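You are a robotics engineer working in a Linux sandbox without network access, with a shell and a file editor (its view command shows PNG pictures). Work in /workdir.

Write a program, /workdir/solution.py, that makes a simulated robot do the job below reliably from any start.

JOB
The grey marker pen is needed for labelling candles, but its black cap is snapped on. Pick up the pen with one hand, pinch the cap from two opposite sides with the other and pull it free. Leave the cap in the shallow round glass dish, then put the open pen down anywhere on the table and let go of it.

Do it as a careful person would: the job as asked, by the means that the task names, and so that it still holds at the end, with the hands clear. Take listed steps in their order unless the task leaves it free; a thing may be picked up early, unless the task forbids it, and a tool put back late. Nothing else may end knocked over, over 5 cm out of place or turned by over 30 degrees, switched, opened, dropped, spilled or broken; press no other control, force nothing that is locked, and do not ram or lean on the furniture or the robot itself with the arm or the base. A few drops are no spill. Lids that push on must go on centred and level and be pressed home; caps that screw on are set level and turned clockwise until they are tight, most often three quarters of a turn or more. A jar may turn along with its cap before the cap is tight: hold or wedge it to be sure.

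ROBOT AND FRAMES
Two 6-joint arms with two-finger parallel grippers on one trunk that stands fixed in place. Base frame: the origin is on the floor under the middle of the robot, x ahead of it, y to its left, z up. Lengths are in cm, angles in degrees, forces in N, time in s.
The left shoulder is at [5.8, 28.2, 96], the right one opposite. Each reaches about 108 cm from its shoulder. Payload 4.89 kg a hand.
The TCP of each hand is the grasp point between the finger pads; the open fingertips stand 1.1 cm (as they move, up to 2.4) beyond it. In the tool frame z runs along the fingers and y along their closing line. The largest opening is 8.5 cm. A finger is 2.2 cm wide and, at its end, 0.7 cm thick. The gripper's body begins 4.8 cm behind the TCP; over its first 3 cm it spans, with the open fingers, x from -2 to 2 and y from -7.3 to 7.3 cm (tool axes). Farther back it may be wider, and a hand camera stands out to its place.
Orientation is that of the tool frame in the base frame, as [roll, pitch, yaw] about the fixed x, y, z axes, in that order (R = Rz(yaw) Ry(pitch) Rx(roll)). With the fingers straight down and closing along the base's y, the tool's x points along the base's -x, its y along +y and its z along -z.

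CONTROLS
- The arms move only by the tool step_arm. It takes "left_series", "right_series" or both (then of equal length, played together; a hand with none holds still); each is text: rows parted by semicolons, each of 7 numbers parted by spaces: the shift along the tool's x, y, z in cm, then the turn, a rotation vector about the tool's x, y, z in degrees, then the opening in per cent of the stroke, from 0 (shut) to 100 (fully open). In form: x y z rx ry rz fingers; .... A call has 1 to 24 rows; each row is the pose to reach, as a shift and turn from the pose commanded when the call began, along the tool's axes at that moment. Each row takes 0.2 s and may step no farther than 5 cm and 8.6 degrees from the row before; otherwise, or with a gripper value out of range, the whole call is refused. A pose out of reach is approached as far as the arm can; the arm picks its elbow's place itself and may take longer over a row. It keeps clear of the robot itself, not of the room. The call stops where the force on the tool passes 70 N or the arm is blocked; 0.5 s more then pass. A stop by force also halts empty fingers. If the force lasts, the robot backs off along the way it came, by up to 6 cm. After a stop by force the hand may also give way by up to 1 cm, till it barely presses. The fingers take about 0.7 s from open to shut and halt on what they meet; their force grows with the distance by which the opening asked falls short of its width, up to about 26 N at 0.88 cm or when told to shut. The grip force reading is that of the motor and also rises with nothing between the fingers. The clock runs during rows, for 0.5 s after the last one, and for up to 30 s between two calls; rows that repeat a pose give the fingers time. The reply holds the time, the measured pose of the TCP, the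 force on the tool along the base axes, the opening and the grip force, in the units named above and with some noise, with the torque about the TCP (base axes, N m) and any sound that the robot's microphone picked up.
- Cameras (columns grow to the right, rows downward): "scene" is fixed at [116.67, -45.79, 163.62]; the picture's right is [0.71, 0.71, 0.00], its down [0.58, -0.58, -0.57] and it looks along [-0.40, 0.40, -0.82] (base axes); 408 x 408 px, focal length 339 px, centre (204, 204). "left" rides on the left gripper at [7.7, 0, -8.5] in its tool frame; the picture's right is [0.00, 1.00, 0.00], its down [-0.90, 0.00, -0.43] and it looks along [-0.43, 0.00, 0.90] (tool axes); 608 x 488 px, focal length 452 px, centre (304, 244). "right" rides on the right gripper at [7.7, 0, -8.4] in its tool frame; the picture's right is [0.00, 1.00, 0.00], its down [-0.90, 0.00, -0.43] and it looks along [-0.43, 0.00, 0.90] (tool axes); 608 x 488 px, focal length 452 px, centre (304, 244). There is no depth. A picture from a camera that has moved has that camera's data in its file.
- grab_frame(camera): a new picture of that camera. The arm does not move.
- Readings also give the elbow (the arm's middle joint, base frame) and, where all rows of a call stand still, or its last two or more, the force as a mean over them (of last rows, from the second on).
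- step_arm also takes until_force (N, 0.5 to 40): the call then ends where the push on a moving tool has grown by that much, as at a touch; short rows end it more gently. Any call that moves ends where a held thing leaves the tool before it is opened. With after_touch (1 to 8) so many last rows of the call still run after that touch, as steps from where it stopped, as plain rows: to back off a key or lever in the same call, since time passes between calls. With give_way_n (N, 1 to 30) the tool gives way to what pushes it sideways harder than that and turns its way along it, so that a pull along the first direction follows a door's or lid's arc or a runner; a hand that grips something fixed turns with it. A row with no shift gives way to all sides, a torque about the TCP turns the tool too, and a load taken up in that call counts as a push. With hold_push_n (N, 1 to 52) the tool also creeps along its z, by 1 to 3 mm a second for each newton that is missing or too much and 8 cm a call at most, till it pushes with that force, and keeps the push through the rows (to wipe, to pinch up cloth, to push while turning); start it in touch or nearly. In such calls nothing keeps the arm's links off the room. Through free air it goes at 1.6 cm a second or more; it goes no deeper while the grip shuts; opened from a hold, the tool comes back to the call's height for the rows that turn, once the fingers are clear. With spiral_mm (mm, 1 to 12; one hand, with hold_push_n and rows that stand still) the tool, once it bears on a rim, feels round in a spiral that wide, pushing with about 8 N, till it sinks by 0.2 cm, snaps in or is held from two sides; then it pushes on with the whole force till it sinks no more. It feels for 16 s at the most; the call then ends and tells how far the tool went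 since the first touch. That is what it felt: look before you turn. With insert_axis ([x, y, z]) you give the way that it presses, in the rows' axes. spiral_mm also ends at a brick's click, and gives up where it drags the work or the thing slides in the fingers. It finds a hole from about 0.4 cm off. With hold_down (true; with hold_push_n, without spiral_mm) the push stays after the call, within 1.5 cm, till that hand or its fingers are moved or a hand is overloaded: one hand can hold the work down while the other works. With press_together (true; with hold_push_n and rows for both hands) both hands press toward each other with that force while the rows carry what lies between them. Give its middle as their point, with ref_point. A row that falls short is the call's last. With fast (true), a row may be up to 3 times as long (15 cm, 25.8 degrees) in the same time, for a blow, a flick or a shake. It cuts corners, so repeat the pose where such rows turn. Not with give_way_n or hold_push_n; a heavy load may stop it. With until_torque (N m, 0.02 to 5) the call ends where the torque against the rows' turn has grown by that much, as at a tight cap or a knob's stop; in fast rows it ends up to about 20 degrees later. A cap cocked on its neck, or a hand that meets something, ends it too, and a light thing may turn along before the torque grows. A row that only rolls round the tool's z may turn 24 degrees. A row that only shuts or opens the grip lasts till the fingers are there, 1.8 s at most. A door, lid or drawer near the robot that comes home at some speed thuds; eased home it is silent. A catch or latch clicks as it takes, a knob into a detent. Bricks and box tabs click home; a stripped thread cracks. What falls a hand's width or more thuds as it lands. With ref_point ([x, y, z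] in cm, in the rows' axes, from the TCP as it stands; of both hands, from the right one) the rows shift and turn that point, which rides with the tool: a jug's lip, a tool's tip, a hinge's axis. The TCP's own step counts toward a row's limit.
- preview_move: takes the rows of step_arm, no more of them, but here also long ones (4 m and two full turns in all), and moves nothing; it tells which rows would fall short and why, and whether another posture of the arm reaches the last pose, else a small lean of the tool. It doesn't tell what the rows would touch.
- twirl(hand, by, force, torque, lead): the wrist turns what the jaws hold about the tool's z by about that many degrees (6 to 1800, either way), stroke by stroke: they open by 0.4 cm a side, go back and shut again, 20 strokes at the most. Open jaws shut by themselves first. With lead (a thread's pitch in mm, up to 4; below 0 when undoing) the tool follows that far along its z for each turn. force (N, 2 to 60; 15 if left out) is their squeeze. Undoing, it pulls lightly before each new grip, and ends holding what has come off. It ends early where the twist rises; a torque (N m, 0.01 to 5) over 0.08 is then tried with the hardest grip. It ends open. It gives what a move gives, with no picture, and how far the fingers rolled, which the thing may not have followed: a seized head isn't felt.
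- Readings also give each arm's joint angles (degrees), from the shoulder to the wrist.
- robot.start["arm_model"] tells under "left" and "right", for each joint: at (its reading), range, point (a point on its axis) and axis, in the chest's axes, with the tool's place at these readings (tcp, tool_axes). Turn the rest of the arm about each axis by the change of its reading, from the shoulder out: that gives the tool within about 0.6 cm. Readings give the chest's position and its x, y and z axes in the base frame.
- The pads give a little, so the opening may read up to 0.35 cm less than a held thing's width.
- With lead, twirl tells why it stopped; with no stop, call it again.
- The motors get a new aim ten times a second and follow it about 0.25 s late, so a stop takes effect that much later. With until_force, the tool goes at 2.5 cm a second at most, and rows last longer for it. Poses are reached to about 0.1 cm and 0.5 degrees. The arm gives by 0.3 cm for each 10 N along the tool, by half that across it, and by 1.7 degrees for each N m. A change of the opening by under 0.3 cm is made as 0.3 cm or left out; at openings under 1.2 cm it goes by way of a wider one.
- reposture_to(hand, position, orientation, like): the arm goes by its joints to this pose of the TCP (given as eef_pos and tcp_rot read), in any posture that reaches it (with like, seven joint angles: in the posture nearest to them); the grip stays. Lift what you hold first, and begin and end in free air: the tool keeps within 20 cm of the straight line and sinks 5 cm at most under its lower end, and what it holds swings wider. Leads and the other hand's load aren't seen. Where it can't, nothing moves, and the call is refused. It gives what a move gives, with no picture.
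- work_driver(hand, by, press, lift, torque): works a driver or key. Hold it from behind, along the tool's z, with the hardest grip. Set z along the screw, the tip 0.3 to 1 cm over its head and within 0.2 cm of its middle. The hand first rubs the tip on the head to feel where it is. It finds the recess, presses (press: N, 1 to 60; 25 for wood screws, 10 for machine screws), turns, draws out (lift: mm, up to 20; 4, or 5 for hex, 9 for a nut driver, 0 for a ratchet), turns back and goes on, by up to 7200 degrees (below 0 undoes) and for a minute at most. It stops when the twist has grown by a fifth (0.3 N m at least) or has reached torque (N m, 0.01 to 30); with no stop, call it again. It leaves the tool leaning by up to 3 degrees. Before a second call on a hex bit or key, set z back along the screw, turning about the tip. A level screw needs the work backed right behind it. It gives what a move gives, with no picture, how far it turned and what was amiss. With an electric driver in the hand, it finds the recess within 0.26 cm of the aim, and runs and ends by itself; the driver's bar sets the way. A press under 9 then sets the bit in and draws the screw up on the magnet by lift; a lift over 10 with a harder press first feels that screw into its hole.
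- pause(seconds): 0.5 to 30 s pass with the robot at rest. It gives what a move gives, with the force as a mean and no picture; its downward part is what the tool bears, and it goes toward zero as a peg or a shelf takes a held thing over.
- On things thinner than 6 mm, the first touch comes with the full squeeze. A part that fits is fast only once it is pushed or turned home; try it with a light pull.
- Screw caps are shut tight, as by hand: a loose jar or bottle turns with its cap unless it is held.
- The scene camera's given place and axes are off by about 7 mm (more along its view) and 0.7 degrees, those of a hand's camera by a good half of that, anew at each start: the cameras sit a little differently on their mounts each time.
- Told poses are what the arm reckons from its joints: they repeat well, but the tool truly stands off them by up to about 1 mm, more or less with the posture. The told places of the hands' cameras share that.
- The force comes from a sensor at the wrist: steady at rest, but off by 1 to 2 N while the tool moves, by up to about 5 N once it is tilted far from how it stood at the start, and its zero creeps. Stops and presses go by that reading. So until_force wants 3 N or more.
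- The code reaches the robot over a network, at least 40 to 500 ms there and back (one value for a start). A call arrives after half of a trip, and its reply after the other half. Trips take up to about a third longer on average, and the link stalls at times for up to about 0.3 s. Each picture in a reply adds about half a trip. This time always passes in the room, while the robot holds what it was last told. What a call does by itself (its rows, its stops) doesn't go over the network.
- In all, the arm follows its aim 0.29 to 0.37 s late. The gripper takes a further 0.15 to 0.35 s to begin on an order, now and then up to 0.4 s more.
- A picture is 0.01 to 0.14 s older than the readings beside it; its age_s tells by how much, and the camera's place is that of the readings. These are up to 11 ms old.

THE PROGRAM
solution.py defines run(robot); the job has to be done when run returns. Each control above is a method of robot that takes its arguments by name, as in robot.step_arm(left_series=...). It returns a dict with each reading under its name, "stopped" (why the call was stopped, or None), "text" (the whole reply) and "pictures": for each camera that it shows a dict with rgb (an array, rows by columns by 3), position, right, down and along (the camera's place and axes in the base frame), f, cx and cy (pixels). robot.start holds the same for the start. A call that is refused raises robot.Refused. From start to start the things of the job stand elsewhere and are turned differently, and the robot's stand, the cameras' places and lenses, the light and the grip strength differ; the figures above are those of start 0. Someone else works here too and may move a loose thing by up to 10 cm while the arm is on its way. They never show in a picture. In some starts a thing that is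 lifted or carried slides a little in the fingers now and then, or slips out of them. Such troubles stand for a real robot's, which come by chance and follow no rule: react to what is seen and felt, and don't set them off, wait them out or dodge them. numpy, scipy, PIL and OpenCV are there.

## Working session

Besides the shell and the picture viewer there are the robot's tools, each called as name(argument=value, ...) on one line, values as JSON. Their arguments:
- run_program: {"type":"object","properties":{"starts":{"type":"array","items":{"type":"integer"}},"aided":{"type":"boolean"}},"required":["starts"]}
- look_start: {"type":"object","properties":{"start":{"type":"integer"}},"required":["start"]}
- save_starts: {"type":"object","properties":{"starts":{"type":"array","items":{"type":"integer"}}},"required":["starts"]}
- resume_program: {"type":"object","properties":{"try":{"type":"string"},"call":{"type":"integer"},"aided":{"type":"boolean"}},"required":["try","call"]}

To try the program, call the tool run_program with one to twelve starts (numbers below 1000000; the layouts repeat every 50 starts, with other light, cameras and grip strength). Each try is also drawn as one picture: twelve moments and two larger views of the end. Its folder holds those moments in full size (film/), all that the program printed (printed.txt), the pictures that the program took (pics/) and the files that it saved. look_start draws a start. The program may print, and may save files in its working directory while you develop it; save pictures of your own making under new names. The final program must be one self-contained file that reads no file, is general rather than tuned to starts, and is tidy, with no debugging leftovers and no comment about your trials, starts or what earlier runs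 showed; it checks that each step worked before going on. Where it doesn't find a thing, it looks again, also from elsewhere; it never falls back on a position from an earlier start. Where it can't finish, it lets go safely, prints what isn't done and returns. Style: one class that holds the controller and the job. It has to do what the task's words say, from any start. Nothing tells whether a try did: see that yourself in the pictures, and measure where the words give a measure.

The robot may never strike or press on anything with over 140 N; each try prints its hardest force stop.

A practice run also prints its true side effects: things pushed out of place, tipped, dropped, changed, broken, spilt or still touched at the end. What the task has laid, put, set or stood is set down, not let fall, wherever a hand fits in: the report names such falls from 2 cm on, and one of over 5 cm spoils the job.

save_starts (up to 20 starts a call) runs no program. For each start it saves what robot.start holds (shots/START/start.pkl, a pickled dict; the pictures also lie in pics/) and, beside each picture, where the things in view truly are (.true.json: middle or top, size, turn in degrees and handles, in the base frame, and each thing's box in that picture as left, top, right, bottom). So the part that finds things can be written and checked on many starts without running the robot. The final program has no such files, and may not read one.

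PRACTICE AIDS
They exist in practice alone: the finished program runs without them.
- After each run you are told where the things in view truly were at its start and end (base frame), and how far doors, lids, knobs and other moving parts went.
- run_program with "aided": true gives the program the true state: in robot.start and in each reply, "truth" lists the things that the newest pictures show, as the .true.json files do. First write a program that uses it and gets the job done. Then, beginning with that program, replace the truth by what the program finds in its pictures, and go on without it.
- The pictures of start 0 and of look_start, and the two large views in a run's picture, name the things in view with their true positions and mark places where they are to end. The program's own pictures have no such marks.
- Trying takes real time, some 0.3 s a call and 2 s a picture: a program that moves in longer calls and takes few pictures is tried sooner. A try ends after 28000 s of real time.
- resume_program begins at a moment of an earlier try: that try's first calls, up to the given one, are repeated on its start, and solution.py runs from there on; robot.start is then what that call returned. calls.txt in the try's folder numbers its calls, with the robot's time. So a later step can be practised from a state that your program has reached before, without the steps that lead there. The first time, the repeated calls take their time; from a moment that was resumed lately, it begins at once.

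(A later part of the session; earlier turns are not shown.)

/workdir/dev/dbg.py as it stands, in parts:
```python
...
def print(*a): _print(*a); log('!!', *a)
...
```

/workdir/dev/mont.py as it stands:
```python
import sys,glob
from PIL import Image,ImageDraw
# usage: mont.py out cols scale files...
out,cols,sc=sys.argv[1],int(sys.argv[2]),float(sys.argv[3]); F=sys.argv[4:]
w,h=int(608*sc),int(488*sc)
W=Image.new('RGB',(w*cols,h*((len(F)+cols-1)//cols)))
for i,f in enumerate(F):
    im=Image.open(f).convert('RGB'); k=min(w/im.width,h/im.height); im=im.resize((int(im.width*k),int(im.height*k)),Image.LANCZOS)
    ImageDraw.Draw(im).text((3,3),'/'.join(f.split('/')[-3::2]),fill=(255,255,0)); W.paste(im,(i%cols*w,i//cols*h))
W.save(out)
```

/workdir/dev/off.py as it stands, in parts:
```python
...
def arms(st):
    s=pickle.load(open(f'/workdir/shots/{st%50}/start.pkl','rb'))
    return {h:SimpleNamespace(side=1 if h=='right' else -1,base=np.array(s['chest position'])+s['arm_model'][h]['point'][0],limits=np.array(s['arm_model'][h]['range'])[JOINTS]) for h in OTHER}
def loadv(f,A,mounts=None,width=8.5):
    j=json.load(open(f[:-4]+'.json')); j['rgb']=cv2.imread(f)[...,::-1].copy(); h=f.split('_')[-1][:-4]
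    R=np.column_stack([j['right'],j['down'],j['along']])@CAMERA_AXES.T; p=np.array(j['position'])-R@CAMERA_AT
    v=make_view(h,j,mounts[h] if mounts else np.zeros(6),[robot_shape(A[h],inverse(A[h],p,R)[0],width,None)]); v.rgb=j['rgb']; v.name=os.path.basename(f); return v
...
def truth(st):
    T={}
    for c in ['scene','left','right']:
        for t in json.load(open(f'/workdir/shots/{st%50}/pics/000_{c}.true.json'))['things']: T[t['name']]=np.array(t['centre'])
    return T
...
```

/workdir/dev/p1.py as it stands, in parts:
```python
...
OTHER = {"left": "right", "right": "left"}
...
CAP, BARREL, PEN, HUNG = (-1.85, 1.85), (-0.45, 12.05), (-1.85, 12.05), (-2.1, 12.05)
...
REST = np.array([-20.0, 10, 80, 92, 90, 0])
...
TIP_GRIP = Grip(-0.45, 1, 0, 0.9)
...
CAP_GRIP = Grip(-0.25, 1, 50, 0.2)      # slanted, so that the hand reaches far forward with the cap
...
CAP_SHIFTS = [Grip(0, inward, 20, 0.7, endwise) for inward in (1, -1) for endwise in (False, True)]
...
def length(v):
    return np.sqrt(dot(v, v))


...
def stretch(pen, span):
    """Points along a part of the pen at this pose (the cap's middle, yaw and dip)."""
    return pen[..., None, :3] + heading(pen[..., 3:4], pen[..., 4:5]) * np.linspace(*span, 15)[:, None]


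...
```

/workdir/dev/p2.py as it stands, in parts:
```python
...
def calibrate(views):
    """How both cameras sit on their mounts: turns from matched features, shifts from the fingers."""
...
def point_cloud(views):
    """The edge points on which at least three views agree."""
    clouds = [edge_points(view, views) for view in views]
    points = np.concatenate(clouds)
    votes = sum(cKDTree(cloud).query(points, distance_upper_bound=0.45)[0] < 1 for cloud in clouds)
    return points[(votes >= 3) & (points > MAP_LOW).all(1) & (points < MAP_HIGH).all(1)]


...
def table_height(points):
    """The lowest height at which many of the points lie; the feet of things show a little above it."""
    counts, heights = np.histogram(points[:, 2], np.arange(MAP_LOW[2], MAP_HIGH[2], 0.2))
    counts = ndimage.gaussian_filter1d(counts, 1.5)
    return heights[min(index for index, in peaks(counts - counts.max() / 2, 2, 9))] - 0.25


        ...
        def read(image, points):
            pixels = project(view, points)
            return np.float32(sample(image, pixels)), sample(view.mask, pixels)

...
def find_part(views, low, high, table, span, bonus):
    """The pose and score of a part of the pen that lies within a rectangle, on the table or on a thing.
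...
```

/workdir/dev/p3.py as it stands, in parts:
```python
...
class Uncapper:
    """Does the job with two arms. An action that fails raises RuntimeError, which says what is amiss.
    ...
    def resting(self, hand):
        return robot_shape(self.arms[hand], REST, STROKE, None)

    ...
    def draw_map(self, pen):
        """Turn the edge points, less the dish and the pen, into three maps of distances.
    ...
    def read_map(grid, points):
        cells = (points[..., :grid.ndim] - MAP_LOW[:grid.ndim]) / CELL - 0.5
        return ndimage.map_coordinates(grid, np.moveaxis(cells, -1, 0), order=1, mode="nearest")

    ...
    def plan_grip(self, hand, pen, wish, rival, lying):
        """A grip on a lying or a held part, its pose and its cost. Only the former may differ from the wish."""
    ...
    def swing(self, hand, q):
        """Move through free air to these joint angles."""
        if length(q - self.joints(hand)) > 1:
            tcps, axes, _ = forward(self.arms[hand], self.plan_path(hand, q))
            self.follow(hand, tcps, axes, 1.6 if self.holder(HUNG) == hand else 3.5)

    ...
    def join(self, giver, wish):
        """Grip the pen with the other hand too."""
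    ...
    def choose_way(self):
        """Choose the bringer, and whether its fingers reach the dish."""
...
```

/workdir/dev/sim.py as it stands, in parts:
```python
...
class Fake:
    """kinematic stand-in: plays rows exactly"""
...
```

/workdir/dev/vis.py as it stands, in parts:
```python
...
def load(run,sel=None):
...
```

run_program(starts=[1019,1020,1001,1036,1044,1007])

```text
start 1019: the program ran to its end; ended at 555 s after 268 calls; force stops 0; side effects: none; picture: runs/068_start1019/film.png
truly, at the start (base frame, cm): marker pen middle [102.0, 7.2, 85.0], turned 0.0 degrees; glass dish middle [115.0, -19.9, 76.7], turned -90.0 degrees; round scale tare key middle [86.4, -22.7, 77.8], slid to -0.0 (shut 0.0, open 0.1); round scale power key middle [86.2, -31.2, 77.8], slid to -0.0 (shut 0.0, open 0.1); round scale middle [92.7, -27.1, 76.9], turned -92.0 degrees; tall steel jug middle [95.7, -8.6, 82.1], turned -29.0 degrees
truly, at the end (base frame, cm): marker pen middle [92.5, 25.5, 76.5], turned 151.0 degrees; glass dish middle [115.0, -19.9, 76.7], turned -90.0 degrees; bar spoon middle [97.1, -43.9, 88.8], turned -116.0 degrees; shallow plastic cup middle [86.8, -52.1, 77.1], turned -90.0 degrees
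truly, parts that move: round scale tare key slides from 0 (shut) to 1 (open) mm: -0 at the start, -0 to -0 on the way, -0 at the end; round scale power key slides from 0 (shut) to 1 (open) mm: -0 at the start, -0 to -0 on the way, -0 at the end; thermometer trigger slides from 0 (shut) to 5 (open) mm: -0 at the start, -0 to -0 on the way, -0 at the end
Setback: the pen has slipped from the left hand.
Setback: the pen has slipped from the left hand.
Setback: the pen has slipped from the left hand.
Setback: the pen has slipped from the left hand.

start 1020: the program ran to its end; ended at 353 s after 178 calls; force stops 0; side effects: none; picture: runs/068_start1020/film.png
truly, at the start (base frame, cm): marker pen middle [97.0, 7.2, 85.0], turned 0.0 degrees; glass dish middle [110.0, -19.9, 76.7], turned -90.0 degrees; round scale tare key middle [81.4, -22.7, 77.8], slid to -0.0 (shut 0.0, open 0.1); round scale power key middle [81.2, -31.2, 77.8], slid to -0.0 (shut 0.0, open 0.1); round scale middle [87.7, -27.1, 76.9], turned -92.0 degrees; tall steel jug middle [90.7, -8.6, 82.1], turned -29.0 degrees; bar spoon middle [92.1, -43.9, 88.8], turned -116.0 degrees; marker cap middle [96.9, 13.0, 85.0], turned 0.0 degrees; wick holder middle [105.6, -9.7, 86.5], turned -78.0 degrees; card stand middle [102.0, -24.8, 77.7], turned -34.0 degrees; shallow plastic cup middle [81.8, -52.1, 77.1], turned -90.0 degrees; small steel jug middle [91.1, -49.2, 81.1], turned 67.0 degrees
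truly, at the end (base frame, cm): marker pen middle [85.7, 25.7, 76.5], turned -179.0 degrees; glass dish middle [110.0, -19.9, 76.7], turned -90.0 degrees; bar spoon middle [92.1, -43.9, 88.8], turned -116.0 degrees; shallow plastic cup middle [81.8, -52.1, 77.1], turned -90.0 degrees; small steel jug middle [91.1, -49.2, 81.1], turned 67.0 degrees; round scale power key middle [81.2, -31.2, 77.8], slid to -0.0 (shut 0.0, open 0.1)
truly, parts that move: round scale tare key slides from 0 (shut) to 1 (open) mm: -0 at the start, -0 to -0 on the way, -0 at the end; round scale power key slides from 0 (shut) to 1 (open) mm: -0 at the start, -0 to -0 on the way, -0 at the end; thermometer trigger slides from 0 (shut) to 5 (open) mm: -0 at the start, -0 to -0 on the way, -0 at the end
Setback: the pen has slipped from the left hand.

start 1001: the program ran to its end; ended at 383 s after 194 calls; force stops 0; side effects: none; picture: runs/068_start1001/film.png
truly, at the start (base frame, cm): marker pen middle [102.0, 2.2, 85.0], turned 0.0 degrees; glass dish middle [117.8, -1.2, 76.7], turned 0.0 degrees; round scale tare key middle [86.4, -27.7, 77.8], slid to -0.0 (shut 0.0, open 0.1); round scale power key middle [86.2, -36.2, 77.8], slid to -0.0 (shut 0.0, open 0.1); round scale middle [92.7, -32.1, 76.9], turned -92.0 degrees; tall steel jug middle [95.7, -13.6, 82.1], turned -29.0 degrees
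truly, at the end (base frame, cm): marker pen middle [92.3, 21.6, 76.5], turned 148.0 degrees; glass dish middle [117.8, -1.2, 76.7], turned 0.0 degrees; shallow plastic cup middle [86.8, -57.1, 77.1], turned -90.0 degrees; round scale power key middle [86.2, -36.2, 77.8], slid to -0.0 (shut 0.0, open 0.1)
truly, parts that move: round scale tare key slides from 0 (shut) to 1 (open) mm: -0 at the start, -0 to -0 on the way, -0 at the end; round scale power key slides from 0 (shut) to 1 (open) mm: -0 at the start, -0 to -0 on the way, -0 at the end; thermometer trigger slides from 0 (shut) to 5 (open) mm: -0 at the start, -0 to -0 on the way, -0 at the end

start 1036: the program ran to its end; ended at 449 s after 203 calls; force stops 0; side effects: none; picture: runs/068_start1036/film.png
truly, at the start (base frame, cm): marker pen middle [97.0, 2.2, 85.0], turned 0.0 degrees; glass dish middle [110.0, -24.9, 76.7], turned -90.0 degrees; round scale tare key middle [81.4, -27.7, 77.8], slid to -0.0 (shut 0.0, open 0.1); round scale power key middle [81.2, -36.2, 77.8], slid to -0.0 (shut 0.0, open 0.1); round scale middle [87.7, -32.1, 76.9], turned -92.0 degrees; tall steel jug middle [90.7, -13.6, 82.1], turned -29.0 degrees; small steel jug middle [91.1, -54.2, 81.1], turned 67.0 degrees; shallow plastic cup middle [81.8, -57.1, 77.1], turned -90.0 degrees
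truly, at the end (base frame, cm): marker pen middle [88.3, 20.4, 76.5], turned 145.0 degrees; glass dish middle [110.0, -24.9, 76.7], turned -90.0 degrees; shallow plastic cup middle [81.8, -57.1, 77.1], turned -90.0 degrees; round scale power key middle [81.2, -36.2, 77.8], slid to -0.0 (shut 0.0, open 0.1); small steel jug middle [91.1, -54.2, 81.1], turned 67.0 degrees
truly, parts that move: round scale tare key slides from 0 (shut) to 1 (open) mm: -0 at the start, -0 to -0 on the way, -0 at the end; round scale power key slides from 0 (shut) to 1 (open) mm: -0 at the start, -0 to -0 on the way, -0 at the end; thermometer trigger slides from 0 (shut) to 5 (open) mm: -0 at the start, -0 to -0 on the way, -0 at the end
Setback: the open pen has slipped from the left hand.
Setback: the left hand has missed its grip.

start 1044: the program ran to its end; ended at 420 s after 196 calls; force stops 0; side effects: none; picture: runs/068_start1044/film.png
truly, at the start (base frame, cm): marker pen middle [97.0, 2.2, 85.0], turned 0.0 degrees; glass dish middle [110.0, -24.9, 76.7], turned -90.0 degrees; round scale tare key middle [81.4, -27.7, 77.8], slid to -0.0 (shut 0.0, open 0.1); round scale power key middle [81.2, -36.2, 77.8], slid to -0.0 (shut 0.0, open 0.1); tall steel jug middle [90.7, -13.6, 82.1], turned -29.0 degrees; round scale middle [87.7, -32.1, 76.9], turned -92.0 degrees; marker cap middle [96.9, 8.0, 85.0], turned 0.0 degrees
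truly, at the end (base frame, cm): marker pen middle [88.8, 18.6, 76.5], turned -57.0 degrees; glass dish middle [109.7, -24.4, 76.7], turned -90.0 degrees; shallow plastic cup middle [81.8, -57.1, 77.1], turned -90.0 degrees; round scale power key middle [81.2, -36.2, 77.8], slid to -0.0 (shut 0.0, open 0.1); small steel jug middle [91.1, -54.2, 81.1], turned 67.0 degrees
truly, parts that move: round scale tare key slides from 0 (shut) to 1 (open) mm: -0 at the start, -0 to -0 on the way, -0 at the end; round scale power key slides from 0 (shut) to 1 (open) mm: -0 at the start, -0 to -0 on the way, -0 at the end; thermometer trigger slides from 0 (shut) to 5 (open) mm: -0 at the start, -0 to -0 on the way, -0 at the end
Setback: the open pen has slipped from the left hand.
Setback: the open pen has been moved.

start 1007: the program ran to its end; ended at 3186 s after 1625 calls; force stops 0; side effects: none; picture: runs/068_start1007/film.png
truly, at the start (base frame, cm): marker pen middle [97.0, 2.2, 85.0], turned 0.0 degrees; glass dish middle [110.0, -0.9, 76.7], turned -128.0 degrees; round scale tare key middle [81.4, -27.7, 77.8], slid to -0.0 (shut 0.0, open 0.1)
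truly, at the end (base frame, cm): marker pen middle [81.7, 2.2, 76.5], turned 1.0 degrees; glass dish middle [110.0, -0.9, 76.7], turned -128.0 degrees; bar spoon middle [92.1, -48.9, 88.8], turned -116.0 degrees; shallow plastic cup middle [81.8, -57.1, 77.1], turned -90.0 degrees; round scale power key middle [81.2, -36.2, 77.8], slid to -0.0 (shut 0.0, open 0.1); small steel jug middle [91.1, -54.2, 81.1], turned 67.0 degrees
truly, parts that move: round scale tare key slides from 0 (shut) to 1 (open) mm: -0 at the start, -0 to -0 on the way, -0 at the end; round scale power key slides from 0 (shut) to 1 (open) mm: -0 at the start, -0 to -0 on the way, -0 at the end; thermometer trigger slides from 0 (shut) to 5 (open) mm: -0 at the start, -0 to -0 on the way, -0 at the end
Setback: the cap has slipped from the right hand.
Setback: the left hand has missed its grip.
Setback: the open pen has been moved.
Setback: the left hand has missed its grip.
Setback: the left hand has missed its grip.
Setback: the left hand has missed its grip.
Setback: the open pen has slipped from the right hand.
Setback: the open pen has slipped from the right hand.
Setback: the left hand has missed its grip.
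Setback: the open pen has slipped from the right hand.
Setback: the left hand has missed its grip.
Setback: the open pen has slipped from the left hand.
Setback: the open pen has been moved.
Setback: the open pen has slipped from the right hand.
Setback: there is no room or reach to take hold.
Setback: the pen does not sit in the right hand as it did.
Setback: the pen does not sit in the right hand as it did.
Setback: the cap is out of reach.
Setback: the cap is not to be seen.
Setback: the cap is not to be seen.
Setback: the cap is not to be seen.
Setback: the cap is not to be seen.
Setback: the cap is not to be seen.
Not done: the cap is not in the dish; the open pen is not put down.
```

```bash
cd /workdir; ls runs/068_start1007 | head; ls runs/068_start1007/pics | wc -l; head -c 1500 runs/068_start1007/calls.txt; echo; cat runs/068_start1007/printed.txt | head -40; cat /tmp/pic.py; cat dev/tl.sh; tail -5 /tmp/mem.log
```

```text
calls.txt
film
film.png
pics
printed.txt
solution.py
1020
1 3.1 s step_arm
2 5.9 s step_arm
3 6.8 s step_arm
4 8.9 s step_arm
5 8.9 s grab_frame
6 10.7 s step_arm
7 10.8 s grab_frame
8 12.3 s step_arm
9 12.3 s grab_frame
10 14.1 s step_arm
11 14.1 s grab_frame
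12 15.7 s step_arm
13 15.7 s grab_frame
14 17.5 s step_arm
15 17.5 s grab_frame
16 19.0 s step_arm
17 19.1 s grab_frame
18 20.8 s step_arm
19 20.9 s grab_frame
20 22.4 s step_arm
21 22.5 s grab_frame
22 24.2 s step_arm
23 24.3 s grab_frame
24 25.8 s step_arm
25 25.9 s grab_frame
26 29.6 s step_arm
27 33.3 s step_arm
28 33.4 s grab_frame
29 34.9 s step_arm
30 34.9 s grab_frame
31 36.6 s step_arm
32 36.7 s grab_frame
33 38.2 s step_arm
34 38.3 s grab_frame
35 40.1 s step_arm
36 40.1 s grab_frame
37 41.7 s step_arm
38 41.8 s grab_frame
39 43.5 s step_arm
40 43.5 s grab_frame
41 45.1 s step_arm
42 45.3 s grab_frame
43 47.0 s step_arm
44 47.0 s grab_frame
45 48.8 s step_arm
46 48.9 s grab_frame
47 50.6 s step_arm
48 50.7 s grab_frame
49 54.6 s step_arm
50 58.5 s step_arm
51 59.4 s step_arm
52 61.5 s step_arm
53 61.5 s grab_frame
54 63.2 s step_arm
55 63.3 s grab_frame
56 64.8 s step_arm
57 64.9 s grab_frame
58 66.6 s step_arm
59 66.7 s grab_frame
60 68.2 s step_arm
61 68.3 s grab_frame
62 70.0 s step_arm
63 70.1 s grab_frame
64 71.6 s step_arm
65 71.7 s grab_frame
66 73.4 s step_arm
67 73.5 s grab_frame
68 75.0 s step_arm
69 75.1 s grab_frame
70 76.8 s step_arm
71 76.9 s grab_frame
72 78.4 s step_arm
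73 78.5 s grab_frame
74 82.4 s step_arm
75 86.3 s step_arm
76 86.3 s grab_frame
77
Setback: the cap has slipped from the right hand.
Setback: the left hand has missed its grip.
Setback: the open pen has been moved.
Setback: the left hand has missed its grip.
Setback: the left hand has missed its grip.
Setback: the left hand has missed its grip.
Setback: the open pen has slipped from the right hand.
Setback: the open pen has slipped from the right hand.
Setback: the left hand has missed its grip.
Setback: the open pen has slipped from the right hand.
Setback: the left hand has missed its grip.
Setback: the open pen has slipped from the left hand.
Setback: the open pen has been moved.
Setback: the open pen has slipped from the right hand.
Setback: there is no room or reach to take hold.
Setback: the pen does not sit in the right hand as it did.
Setback: the pen does not sit in the right hand as it did.
Setback: the cap is out of reach.
Setback: the cap is not to be seen.
Setback: the cap is not to be seen.
Setback: the cap is not to be seen.
Setback: the cap is not to be seen.
Setback: the cap is not to be seen.
Not done: the cap is not in the dish; the open pen is not put down.
# usage: pic.py RUN out cols scale call...
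import sys,glob,subprocess
run=sys.argv[1]
grabs=[int(l.split()[0]) for l in open(f'/workdir/runs/{run}/calls.txt') if 'grab' in l]
P=[p for p in sorted(glob.glob(f'/workdir/runs/{run}/pics/*.png'),key=lambda p:int(p.split('/')[-1].split('_')[0])) if '/000_' not in p]
subprocess.run(['python3','/workdir/dev/mont.py',*sys.argv[2:5]]+[P[grabs.index(int(n))] for n in sys.argv[5:]])
# timeline: sh dev/tl.sh RUN FROM N
grep -E "^\[|^!!|felt|shows_nib|truth.*cap|>>.*(left the tool|leant)" runs/$1/log.txt | grep -vE "pinch|unload|set_down" | sed 's/  */ /g; s/ t=[0-9]*//; s/truth [0-9]* marker //; s/the //g' | awk -v n=$2 '/^\[/{split(substr($1,2),a,"]"); if (a[1]+0>=n) on=1; th=($2=="thread")} on && !(th && $1=="cap")' | cut -c1-${W:-70} | head -$3 | tr '\n' ';'; echo
384
413
406
402
401
```

View /workdir/runs/068_start1007/film.png

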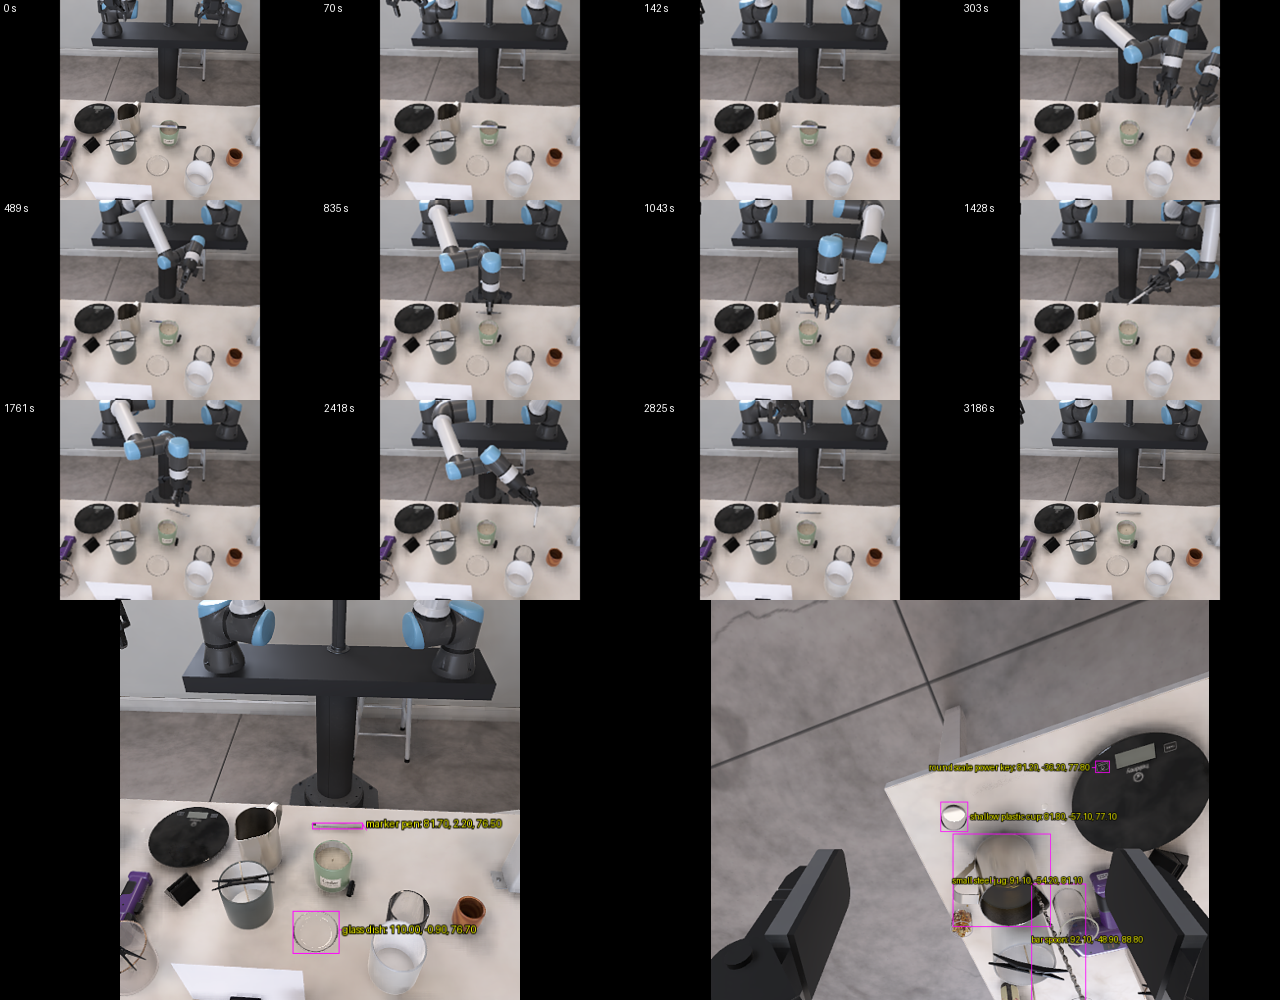

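```bash
cd /workdir; ls runs/068_start1007/film; cat dev/mont.py; python3 - <<'E'
import cv2,numpy as np
ims=[cv2.imread(f'/workdir/runs/068_start{s}/film.png')[600:,120:520] for s in (1019,1020,1001,1036,1044)]
ims.append(np.zeros_like(ims[0]))
cv2.imwrite('/tmp/m.png',np.vstack([np.hstack(ims[:3]),np.hstack(ims[3:])]))
E
awk '$1>=105 && $1<=420 && $4=="grab_frame"{printf "%s(%s) ",$1,$2}' runs/068_start1007/calls.txt
```

```text
00_0s.png
01_70s.png
02_142s.png
03_303s.png
04_489s.png
05_835s.png
06_1043s.png
07_1428s.png
08_1761s.png
09_2418s.png
10_2825s.png
11_3186s.png
import sys,glob
from PIL import Image,ImageDraw
# usage: mont.py out cols scale files...
out,cols,sc=sys.argv[1],int(sys.argv[2]),float(sys.argv[3]); F=sys.argv[4:]
w,h=int(608*sc),int(488*sc)
W=Image.new('RGB',(w*cols,h*((len(F)+cols-1)//cols)))
for i,f in enumerate(F):
    im=Image.open(f).convert('RGB'); k=min(w/im.width,h/im.height); im=im.resize((int(im.width*k),int(im.height*k)),Image.LANCZOS)
    ImageDraw.Draw(im).text((3,3),'/'.join(f.split('/')[-3::2]),fill=(255,255,0)); W.paste(im,(i%cols*w,i//cols*h))
W.save(out)
107(160.4) 117(189.9) 119(194.7) 132(228.9) 134(233.8) 146(278.5) 148(284.5) 153(303.1) 155(307.7) 158(314.3) 160(316.9) 166(342.8) 168(348.6) 173(369.5) 175(374.4) 195(422.4) 197(426.9) 200(433.7) 210(458.0) 212(462.6) 215(467.6) 221(484.5) 223(488.8) 226(493.6) 228(496.0) 234(515.2) 236(519.6) 239(525.6) 248(548.1) 250(553.1) 263(588.4) 265(593.2) 270(611.4) 272(616.1) 293(667.9) 295(672.4) 298(679.3) 307(701.0) 309(705.5) 312(710.7) 321(733.8) 323(738.5) 336(778.7) 338(784.5) 343(803.7) 345(808.7) 365(856.2) 367(860.5) 370(867.1) 379(888.6) 381(893.2) 384(898.4) 393(921.8) 395(926.4) 408(961.4) 410(967.2) 415(987.1) 417(992.0) 
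```

View /tmp/m.png

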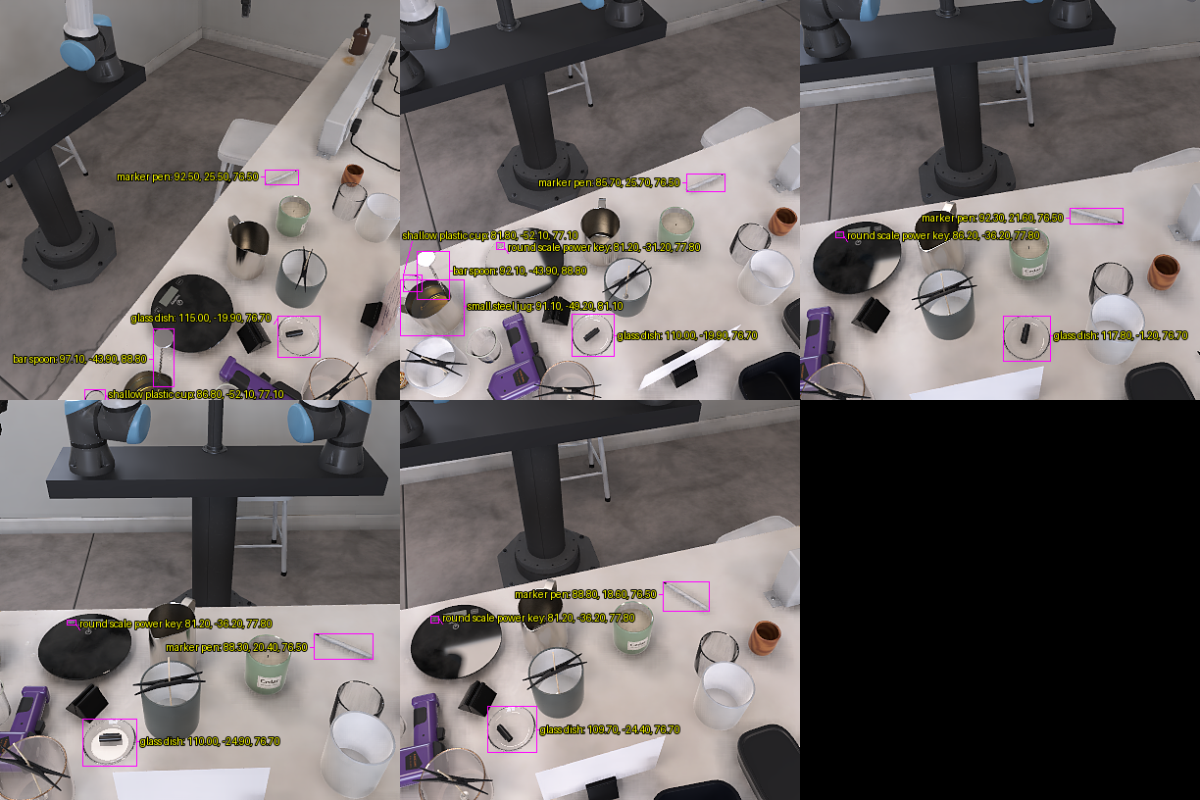

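```bash
cd /workdir; python3 /tmp/pic.py 068_start1007 /tmp/m.png 5 0.5 132 134 146 148 153 155 158 160 166 168 173 175 195 197 200 210 212 215 221 223; python3 dev/mont.py /tmp/m2.png 3 0.9 runs/068_start1007/film/0[3-8]*; sed -n '134,200p' runs/068_start1007/calls.txt | awk '{printf "%s:%s:%s ",$1,$2,substr($4,1,1)}'
```

```text
134:233.8:g 135:240.2:s 136:241.7:s 137:244.4:s 138:245.6:s 139:247.9:s 140:255.6:s 141:259.1:s 142:265.4:s 143:269.9:s 144:271.3:s 145:278.4:s 146:278.5:g 147:284.4:s 148:284.5:g 149:292.4:s 150:293.3:s 151:298.6:s 152:303.0:s 153:303.1:g 154:307.6:s 155:307.7:g 156:308.7:s 157:314.2:s 158:314.3:g 159:316.8:s 160:316.9:g 161:326.3:s 162:330.0:s 163:334.8:s 164:335.7:s 165:342.7:s 166:342.8:g 167:348.5:s 168:348.6:g 169:357.6:s 170:361.3:s 171:362.3:s 172:369.4:s 173:369.5:g 174:374.3:s 175:374.4:g 176:376.8:s 177:378.3:s 178:380.9:s 179:382.4:s 180:383.7:s 181:384.9:s 182:386.8:s 183:391.3:s 184:396.6:s 185:398.5:s 186:400.6:s 187:401.9:s 188:403.9:s 189:405.1:s 190:407.0:s 191:411.4:s 192:414.6:s 193:415.9:s 194:422.3:s 195:422.4:g 196:426.8:s 197:426.9:g 198:428.4:s 199:433.6:s 200:433.7:g 
```

View /tmp/m.png

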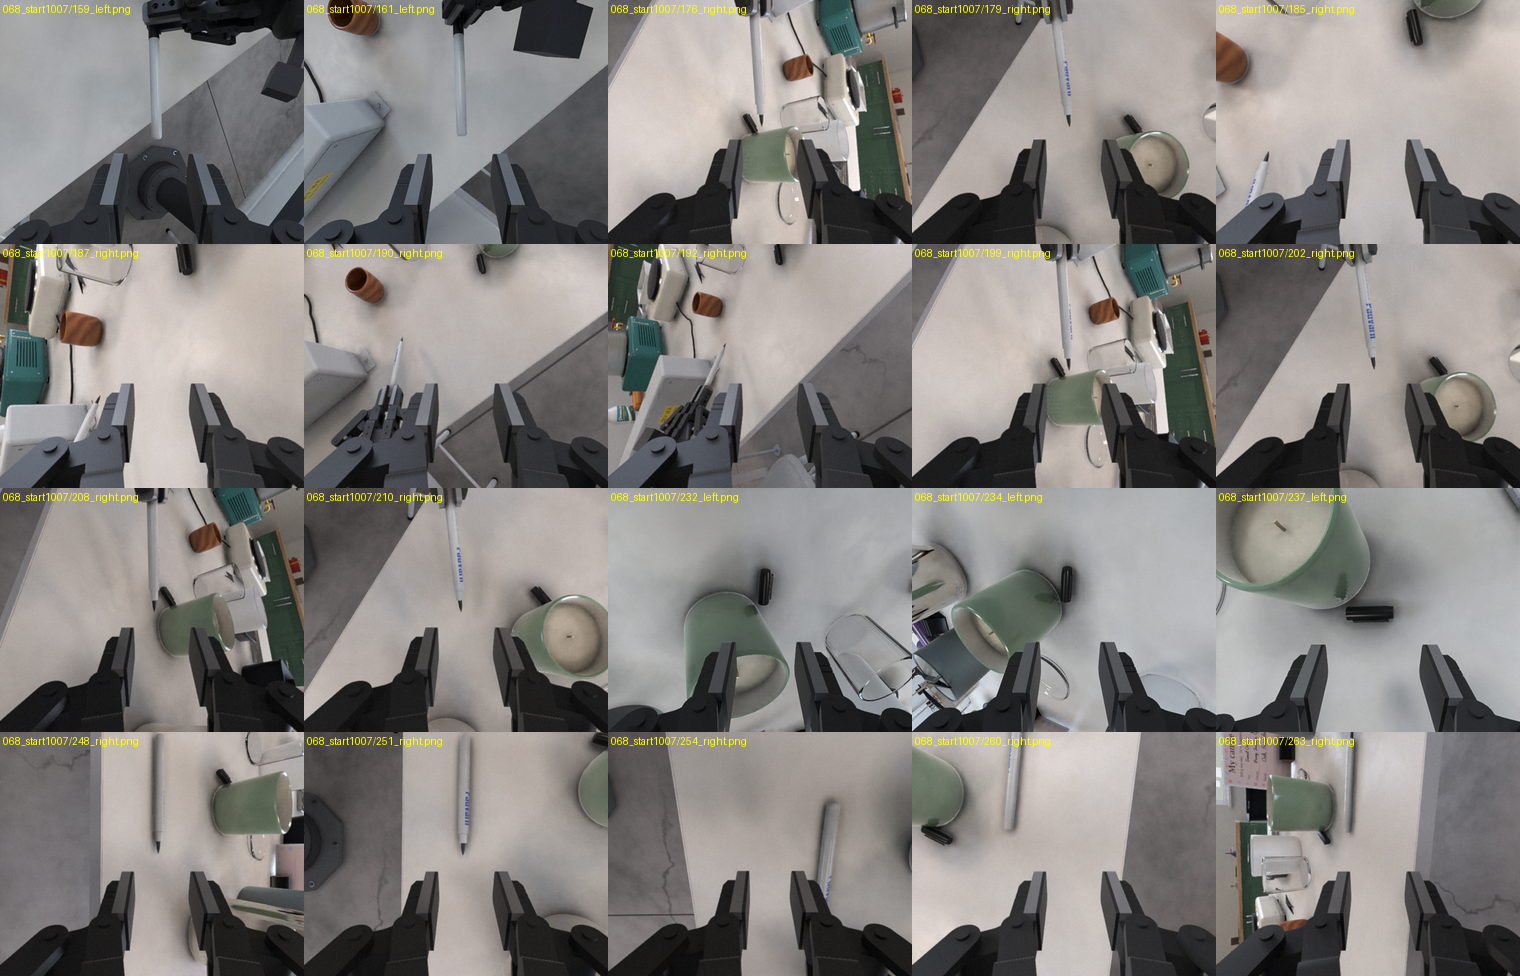

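View /tmp/m2.png

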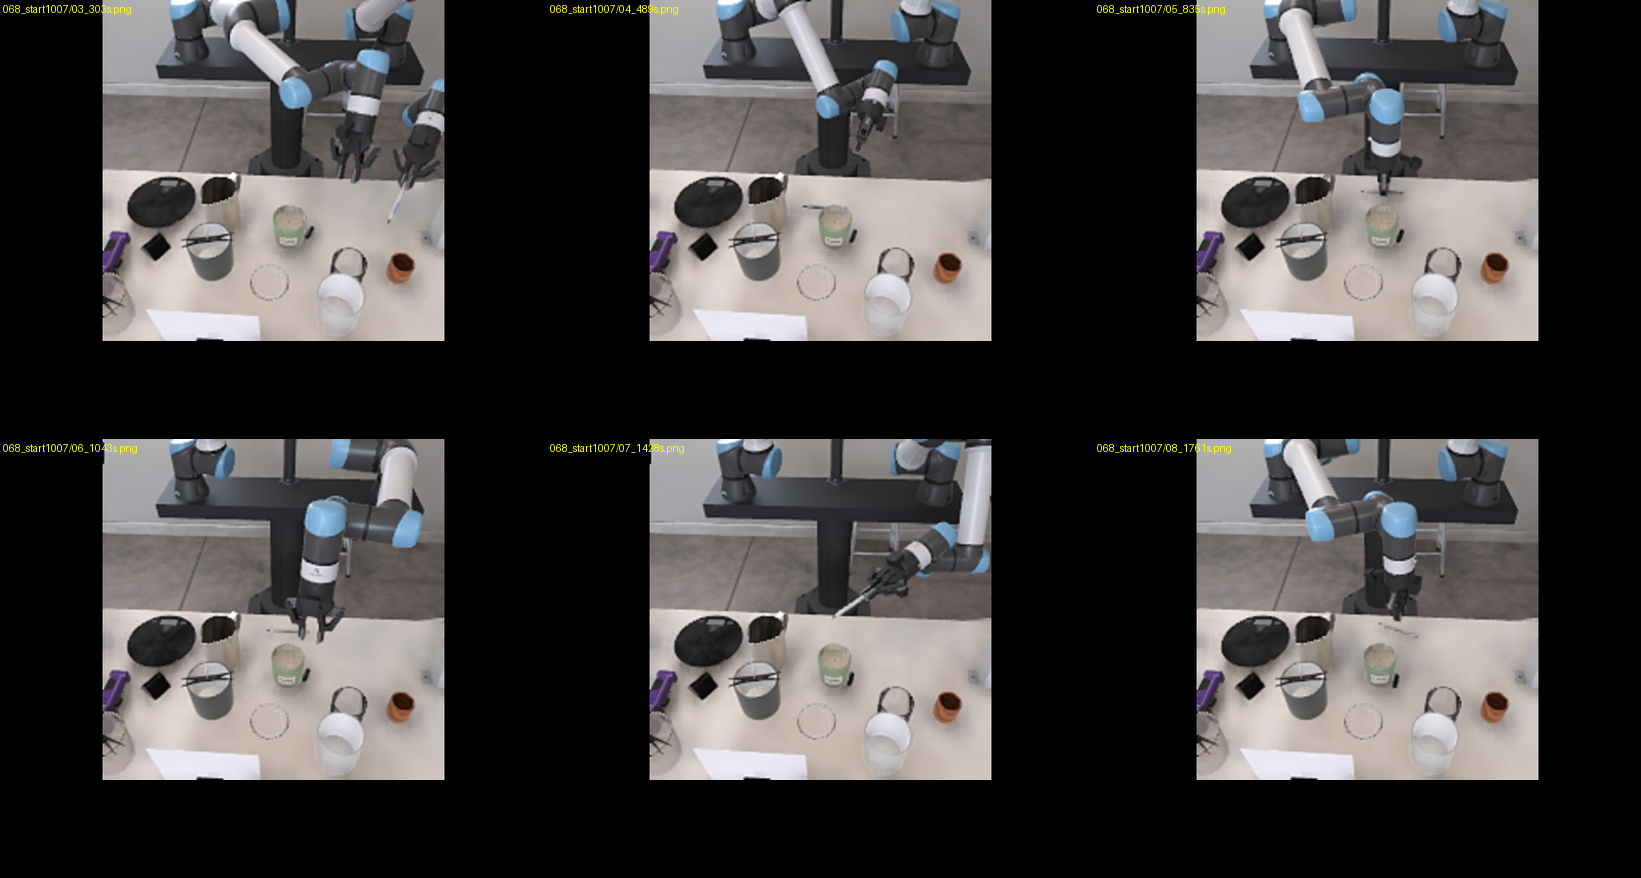

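```bash
cd /workdir; cat dev/off.py; cat /tmp/t40.py; ls -d runs/*start157 runs/*start57 runs/*start7 runs/*start107; ls runs/068_start1007/pics | sort -n | sed -n '1,12p'; cat runs/068_start1007/pics/237_left.json; sed -n '200,215p' runs/068_start1007/calls.txt | awk '{printf "%s:%s:%s ",$1,$2,substr($4,1,1)}'
```

```text
import glob,json,pickle,time,sys,os
exec(open('/workdir/dev/p1.py').read()); exec(open('/workdir/dev/p2.py').read())
np.set_printoptions(precision=2,suppress=True,linewidth=170)
def arms(st):
    s=pickle.load(open(f'/workdir/shots/{st%50}/start.pkl','rb'))
    return {h:SimpleNamespace(side=1 if h=='right' else -1,base=np.array(s['chest position'])+s['arm_model'][h]['point'][0],limits=np.array(s['arm_model'][h]['range'])[JOINTS]) for h in OTHER}
def loadv(f,A,mounts=None,width=8.5):
    j=json.load(open(f[:-4]+'.json')); j['rgb']=cv2.imread(f)[...,::-1].copy(); h=f.split('_')[-1][:-4]
    R=np.column_stack([j['right'],j['down'],j['along']])@CAMERA_AXES.T; p=np.array(j['position'])-R@CAMERA_AT
    v=make_view(h,j,mounts[h] if mounts else np.zeros(6),[robot_shape(A[h],inverse(A[h],p,R)[0],width,None)]); v.rgb=j['rgb']; v.name=os.path.basename(f); return v
def pics(run): return [f for f in sorted(glob.glob(f'/workdir/runs/{run}/pics/*.png')) if '/000_' not in f and 'scene' not in f]
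def truth(st):
    T={}
    for c in ['scene','left','right']:
        for t in json.load(open(f'/workdir/shots/{st%50}/pics/000_{c}.true.json'))['things']: T[t['name']]=np.array(t['centre'])
    return T
def survey(run,n=44):
    st=int(run.split('start')[1]); A=arms(st); V=[loadv(f,A) for f in pics(run)[:n]]; c=f'/workdir/dev/c_{run}.pkl'
    if not os.path.exists(c):
        t=time.time(); m=calibrate(V); t1=time.time(); P=point_cloud(V); print('times',t1-t,time.time()-t1); pickle.dump((m,P),open(c,'wb'))
    m,P=pickle.load(open(c,'rb'))
    for v in V: remount(v,m[v.hand])
    return st,A,V,m,P
def hpic(P,k=6):
    H=np.zeros((85*k,140*k),np.float32); ij=((P[:,:2]-MAP_LOW[:2])*k).astype(int); ok=(ij>=0).all(1)&(ij<H.shape).all(1)
    np.maximum.at(H,(ij[ok,0],ij[ok,1]),P[ok,2]); H=cv2.dilate(H,np.ones((2,2)))
    im=cv2.applyColorMap(np.clip((H-73)*8.5,0,255).astype(np.uint8),cv2.COLORMAP_TURBO); im[H==0]=0
    return im[::-1,::-1].copy()
exec(open('dev/sim.py').read())
def atstate(run,n):
    u=frommap(run); d=pickle.loads(pickle.load(open(f'/workdir/runs/{run}/states.pkl','rb'))[n]); d.pop('left_steps')
    d['load']={h:l and SimpleNamespace(**dict(l,grip=Grip(*l['grip']))) for h,l in d['load'].items()}; u.__dict__.update(d); u.untouched=False; return u
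runs/010_start7
runs/033_start7
runs/042_start7
runs/044_start7
runs/049_start7
runs/053_start57
runs/063_start157
000_left.json
000_left.png
000_right.json
000_right.png
000_scene.json
000_scene.png
006_left.json
006_left.png
008_left.json
008_left.png
011_left.json
011_left.png
{"position": [92.67, 12.07, 94.28], "right": [-0.893, 0.3981, -0.2097], "down": [0.4285, 0.8947, -0.126], "along": [0.1375, -0.2024, -0.9696], "f": 452.2, "cx": 304.0, "cy": 244.0, "age_s": 0.051}200:433.7:g 201:435.3:s 202:437.6:s 203:438.9:s 204:440.7:s 205:442.2:s 206:443.9:s 207:449.7:s 208:451.3:s 209:458.0:s 210:458.0:g 211:462.5:s 212:462.6:g 213:464.1:s 214:467.5:s 215:467.6:g ls: cannot access 'runs/*start107': No such file or directory
```

```bash
cd /workdir; cat dev/sim.py; cat > /tmp/t70.py <<'E'
exec(open('/workdir/dev/off.py').read())
run='068_start1007'
P=[p for p in sorted(glob.glob(f'/workdir/runs/{run}/pics/*.png'),key=lambda p:int(p.split('/')[-1].split('_')[0])) if '/000_' not in p]
grabs=[int(l.split()[0]) for l in open(f'/workdir/runs/{run}/calls.txt') if 'grab' in l]
A=arms(7); n=sum(g<100 for g in grabs); print(n)
V=[loadv(f,A) for f in P[:n]]
m=calibrate(V); pts=point_cloud(V); pickle.dump((m,pts),open('/tmp/c1007.pkl','wb')); print(m,table_height(pts))
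E
time python3 /tmp/t70.py
```

```text
exec(open('/workdir/dev/off.py').read()); exec(open('/workdir/dev/p3.py').read())
class Fake:
    """kinematic stand-in: plays rows exactly"""
    class Refused(Exception): pass
    def __init__(s,st):
        s.start=pickle.load(open(f'/workdir/shots/{st%50}/start.pkl','rb')); s.r=dict(s.start); s.A=arms(st); s.log=[]
    def step_arm(s,**k):
        h='left' if 'left_series' in k else 'right'; rows=np.array([[float(x) for x in r.split()] for r in k[h+'_series'].split(';')])
        assert len(rows)<=24,len(rows)
        p=np.array(s.r[h+'_eef_pos']); R=Rotation.from_euler('xyz',s.r[h+'_tcp_rot'],degrees=True).as_matrix()
        P=p+rows[:,:3]@R.T; Rs=R@Rotation.from_rotvec(rows[:,3:6],degrees=True).as_matrix()
        assert length(np.diff(np.r_[[p],P],axis=0)).max()<5
        Q=np.r_[[R],Rs]; assert np.degrees(Rotation.from_matrix(Q[1:]@Q[:-1].transpose(0,2,1)).magnitude()).max()<8.6
        q,sl=inverse(s.A[h],P,Rs); s.log+=[(h,x) for x in q]
        s.r=dict(s.r); s.r[h+'_eef_pos']=P[-1]; s.r[h+'_tcp_rot']=Rotation.from_matrix(Rs[-1]).as_euler('xyz',degrees=True)
        s.r[h+'_joint angles']=np.insert(q[-1],2,0); s.r[h+'_gripper_width']=max(1.0,rows[-1,6]*.085); s.r['text']=''; s.r['stopped']='touch' if k.get('until_force') in (3,4) else None
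        return s.r
def offline(run):
    st=int(run.split('start')[1]); m,P=pickle.load(open(f'/workdir/dev/c_{run}.pkl','rb')); T=truth(st)
    u=Uncapper(Fake(st)); u.points=P; u.table=76.; u.dish=T['glass dish']+[0,0,.55]; u.lying[PEN]=np.r_[T['marker pen']+[0,5.8,0],-90,0]; u.draw_map(u.lying[PEN]); u.T=T
    u.swing('left',REST); u.swing('right',REST)
    return u
def verbose():
    global fit_pen,find_rim,find_part,project,best_shift,best_swing; best_swing=lambda v,p,*a:p; best_shift=lambda *a,**k:(np.zeros(3),1); Uncapper.dish_stays=lambda s,v:True
    ch=Uncapper.cheapest
    def cheapest(cost,starts,spread,what,rounds=22,count=240):
        most=BLOCKED; t=time.time(); c=max([climb(lambda t: -cost(*t.T), s, spread, rounds, count) for s in starts], key=lambda p: p[1])[0][:, None]; v=cost(*c)[0]
        if len(c)<12 or v>12: print('  ',what,c[:,0] if len(c)<12 else '','cost %.2f'%v,'%.1fs'%(time.time()-t),flush=True)
        if v>=most: raise RuntimeError(what)
        return c
    Uncapper.cheapest=staticmethod(cheapest)
    Uncapper.look=lambda s,h,l=None:None; Uncapper.shows_nib=lambda s,h,c:h==c
    Uncapper.novelty=lambda s,p,sp:np.zeros(len(p)); fit_pen=lambda v,p,*a:(p,1); project=lambda v,p:p
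    find_rim=lambda v,lo,hi,z,d:(np.r_[(np.array(lo)+hi)/2,z],1)
    Uncapper.sight_seat=lambda s,h:s.pose(h)[0]+s.held_pose(OTHER[h])[:3]-s.held_pose(h)[:3]; Uncapper.thread=lambda s,h,a:(s.straight(h,s.sight_seat(h)),True)[1]
    find_part=lambda v,lo,hi,z,sp,b:(np.r_[(np.array(lo)+hi)/2,z,0,0],1)
def frommap(run,n=1):
    st=int(run.split('start')[1]); T=truth(st); u=Uncapper(Fake(st)); p=pickle.load(open(f'/workdir/runs/{run}/map{n}.pkl','rb'))[0]; u.points=p.astype(float)
    u.table=76.; u.dish=T['glass dish']+[0,0,.55]; u.lying[PEN]=np.r_[T['marker pen']+[0,5.8,0],-90,0]; u.T=T; u.draw_map(u.lying[PEN])
    u.swing('left',REST); u.swing('right',REST); return u
44
{'left': array([-0.32, -0.14,  0.83,  0.  , -0.04, -0.15]), 'right': array([-0.53,  0.4 , -0.03, -0.58, -0.24, -0.  ])} 75.95000000000009
real	0m24.066s
user	0m31.709s
sys	0m2.726s
```

```bash
cd /workdir; cat > /tmp/t71.py <<'E'
exec(open('/workdir/dev/sim.py').read())
run='068_start1007'
PP=[p for p in sorted(glob.glob(f'/workdir/runs/{run}/pics/*.png'),key=lambda p:int(p.split('/')[-1].split('_')[0])) if '/000_' not in p]
grabs=[int(l.split()[0]) for l in open(f'/workdir/runs/{run}/calls.txt') if 'grab' in l]
m,pts=pickle.load(open('/tmp/c1007.pkl','rb')); A=arms(7); T=truth(7)
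def V(n,w=3.2): return loadv(PP[grabs.index(n)],A,m,w)
u=Uncapper(Fake(7)); u.points=pts; u.table=76.; u.dish=T['glass dish']+[0,0,.55]; u.mounts=m
u.draw_map(np.r_[T['marker pen']+[0,5.8,0],-90,0]); u.swing('left',REST); u.swing('right',REST); u.untouched=False
E
cat > /tmp/t72.py <<'E'
exec(open('/tmp/t71.py').read())
vs=[V(195),V(197),V(200,5)]
cap,s=find_part(vs,np.array([88,0]),np.array([104,15]),76,CAP,lambda p,s:np.zeros(len(p))); print(cap,s)
u.lying[CAP]=cap; u.choose_way(); print(u.near,u.bringer)
for hand in OTHER:
    for wish in [TIP_GRIP,CAP_GRIP]+CAP_SHIFTS:
        try:
            g,tcp,ax,c=u.plan_grip(hand,cap,wish,u.resting(OTHER[hand]),True); print(hand,wish,'->',np.round(g[:4],2),tcp,ax[:,2],round(c,1))
        except RuntimeError as e: print(hand,wish,e)
c=np.array([97,3.0]); r=length(pts[:,:2]-c); k=(r<6)&(pts[:,2]>76.3)
for z in np.arange(76.3,86,1): 
    kk=k&(pts[:,2]>z)&(pts[:,2]<z+1); print(z,kk.sum(),np.percentile(r[kk],[10,50,90]) if kk.sum() else '')
print(T); print([ (t,u.read_map(u.distances,p)) for t,p in zip(range(15),stretch(cap,CAP))][::7])
print(' '.join('%d'%g for g in grabs if g>400 and g<1100))
E
time python3 /tmp/t72.py
```

```text
[ 95.42   8.32  76.55 -23.08   0.  ] 0.7769894003868103
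False left
left Grip(spot=-0.45, inward=1, lean=0, depth=0.9, endwise=False) there is no room or reach to take hold
left Grip(spot=-0.25, inward=1, lean=50, depth=0.2, endwise=False) -> [-0.89  1.   51.24 -0.73] [92.23  9.4  78.52] [ 0.75 -0.23 -0.62] 35.4
left Grip(spot=0, inward=1, lean=20, depth=0.7, endwise=False) -> [-0.52  1.   29.86  0.57] [94.31  9.42 78.5 ] [ 0.36 -0.42 -0.83] 13.6
left Grip(spot=0, inward=1, lean=20, depth=0.7, endwise=True) -> [ -0.44   1.   -27.62   0.57] [94.96  9.38 78.46] [-0.01 -0.5  -0.87] 22.2
left Grip(spot=0, inward=-1, lean=20, depth=0.7, endwise=False) -> [ -0.58  -1.   -26.27   0.57] [94.36  9.44 78.54] [ 0.3  -0.42 -0.86] 22.9
left Grip(spot=0, inward=-1, lean=20, depth=0.7, endwise=True) -> [-0.29 -1.   32.42  0.59] [95.14  9.43 78.43] [-0.05 -0.56 -0.83] 11.0
right Grip(spot=-0.45, inward=1, lean=0, depth=0.9, endwise=False) -> [-2.34  1.   48.54  0.18] [91.61  9.69 78.11] [ 0.73 -0.2  -0.65] 58.4
right Grip(spot=-0.25, inward=1, lean=50, depth=0.2, endwise=False) -> [-1.73  1.   55.73 -0.47] [91.53  9.75 78.17] [ 0.79 -0.26 -0.56] 35.4
right Grip(spot=0, inward=1, lean=20, depth=0.7, endwise=False) -> [-1.3   1.   54.21  0.16] [92.44  9.38 77.98] [ 0.78 -0.25 -0.58] 32.7
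right Grip(spot=0, inward=1, lean=20, depth=0.7, endwise=True) there is no room or reach to take hold
right Grip(spot=0, inward=-1, lean=20, depth=0.7, endwise=False) -> [ -1.58  -1.   -43.83   0.14] [92.38  9.28 78.23] [ 0.69 -0.15 -0.71] 52.8
right Grip(spot=0, inward=-1, lean=20, depth=0.7, endwise=True) there is no room or reach to take hold
76.3 4479 [3.29 4.37 5.06]
77.3 900 [3.27 3.94 5.26]
78.3 188 [3.21 3.62 4.76]
79.3 202 [3.32 3.59 3.84]
80.3 220 [3.28 3.61 3.89]
81.3 594 [1.56 3.39 3.95]
82.3 2043 [1.75 3.01 3.78]
83.3 2940 [2.32 3.45 4.16]
84.3 6434 [1.38 3.53 4.95]
85.3 2180 [0.73 2.3  5.31]
{'marker pen': array([97. ,  2.2, 85. ]), 'glass dish': array([110. ,  -0.9,  76.7]), 'round scale tare key': array([ 81.4, -27.7,  77.8]), 'round scale power key': array([ 81.2, -36.2,  77.8]), 'bar spoon': array([ 92.1, -48.9,  88.8]), 'round scale': array([ 87.7, -32.1,  76.9]), 'tall steel jug': array([ 90.7, -13.6,  82.1]), 'marker cap': array([96.9,  8. , 85. ]), 'shallow plastic cup': array([ 81.8, -57.1,  77.1]), 'small steel jug': array([ 91.1, -54.2,  81.1])}Traceback (most recent call last):
  File "/tmp/t72.py", line 13, in <module>
    print(T); print([ (t,u.read_map(u.distances,p)) for t,p in zip(range(15),stretch(cap,CAP))][::7])
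                         ~~~~~~~~~~^^^^^^^^^^^^^^^
  File "<string>", line 120, in read_map
    raise RuntimeError('input and output rank must be > 0')
RuntimeError: input and output rank must be > 0

real	0m7.850s
user	0m7.896s
sys	0m0.152s
```

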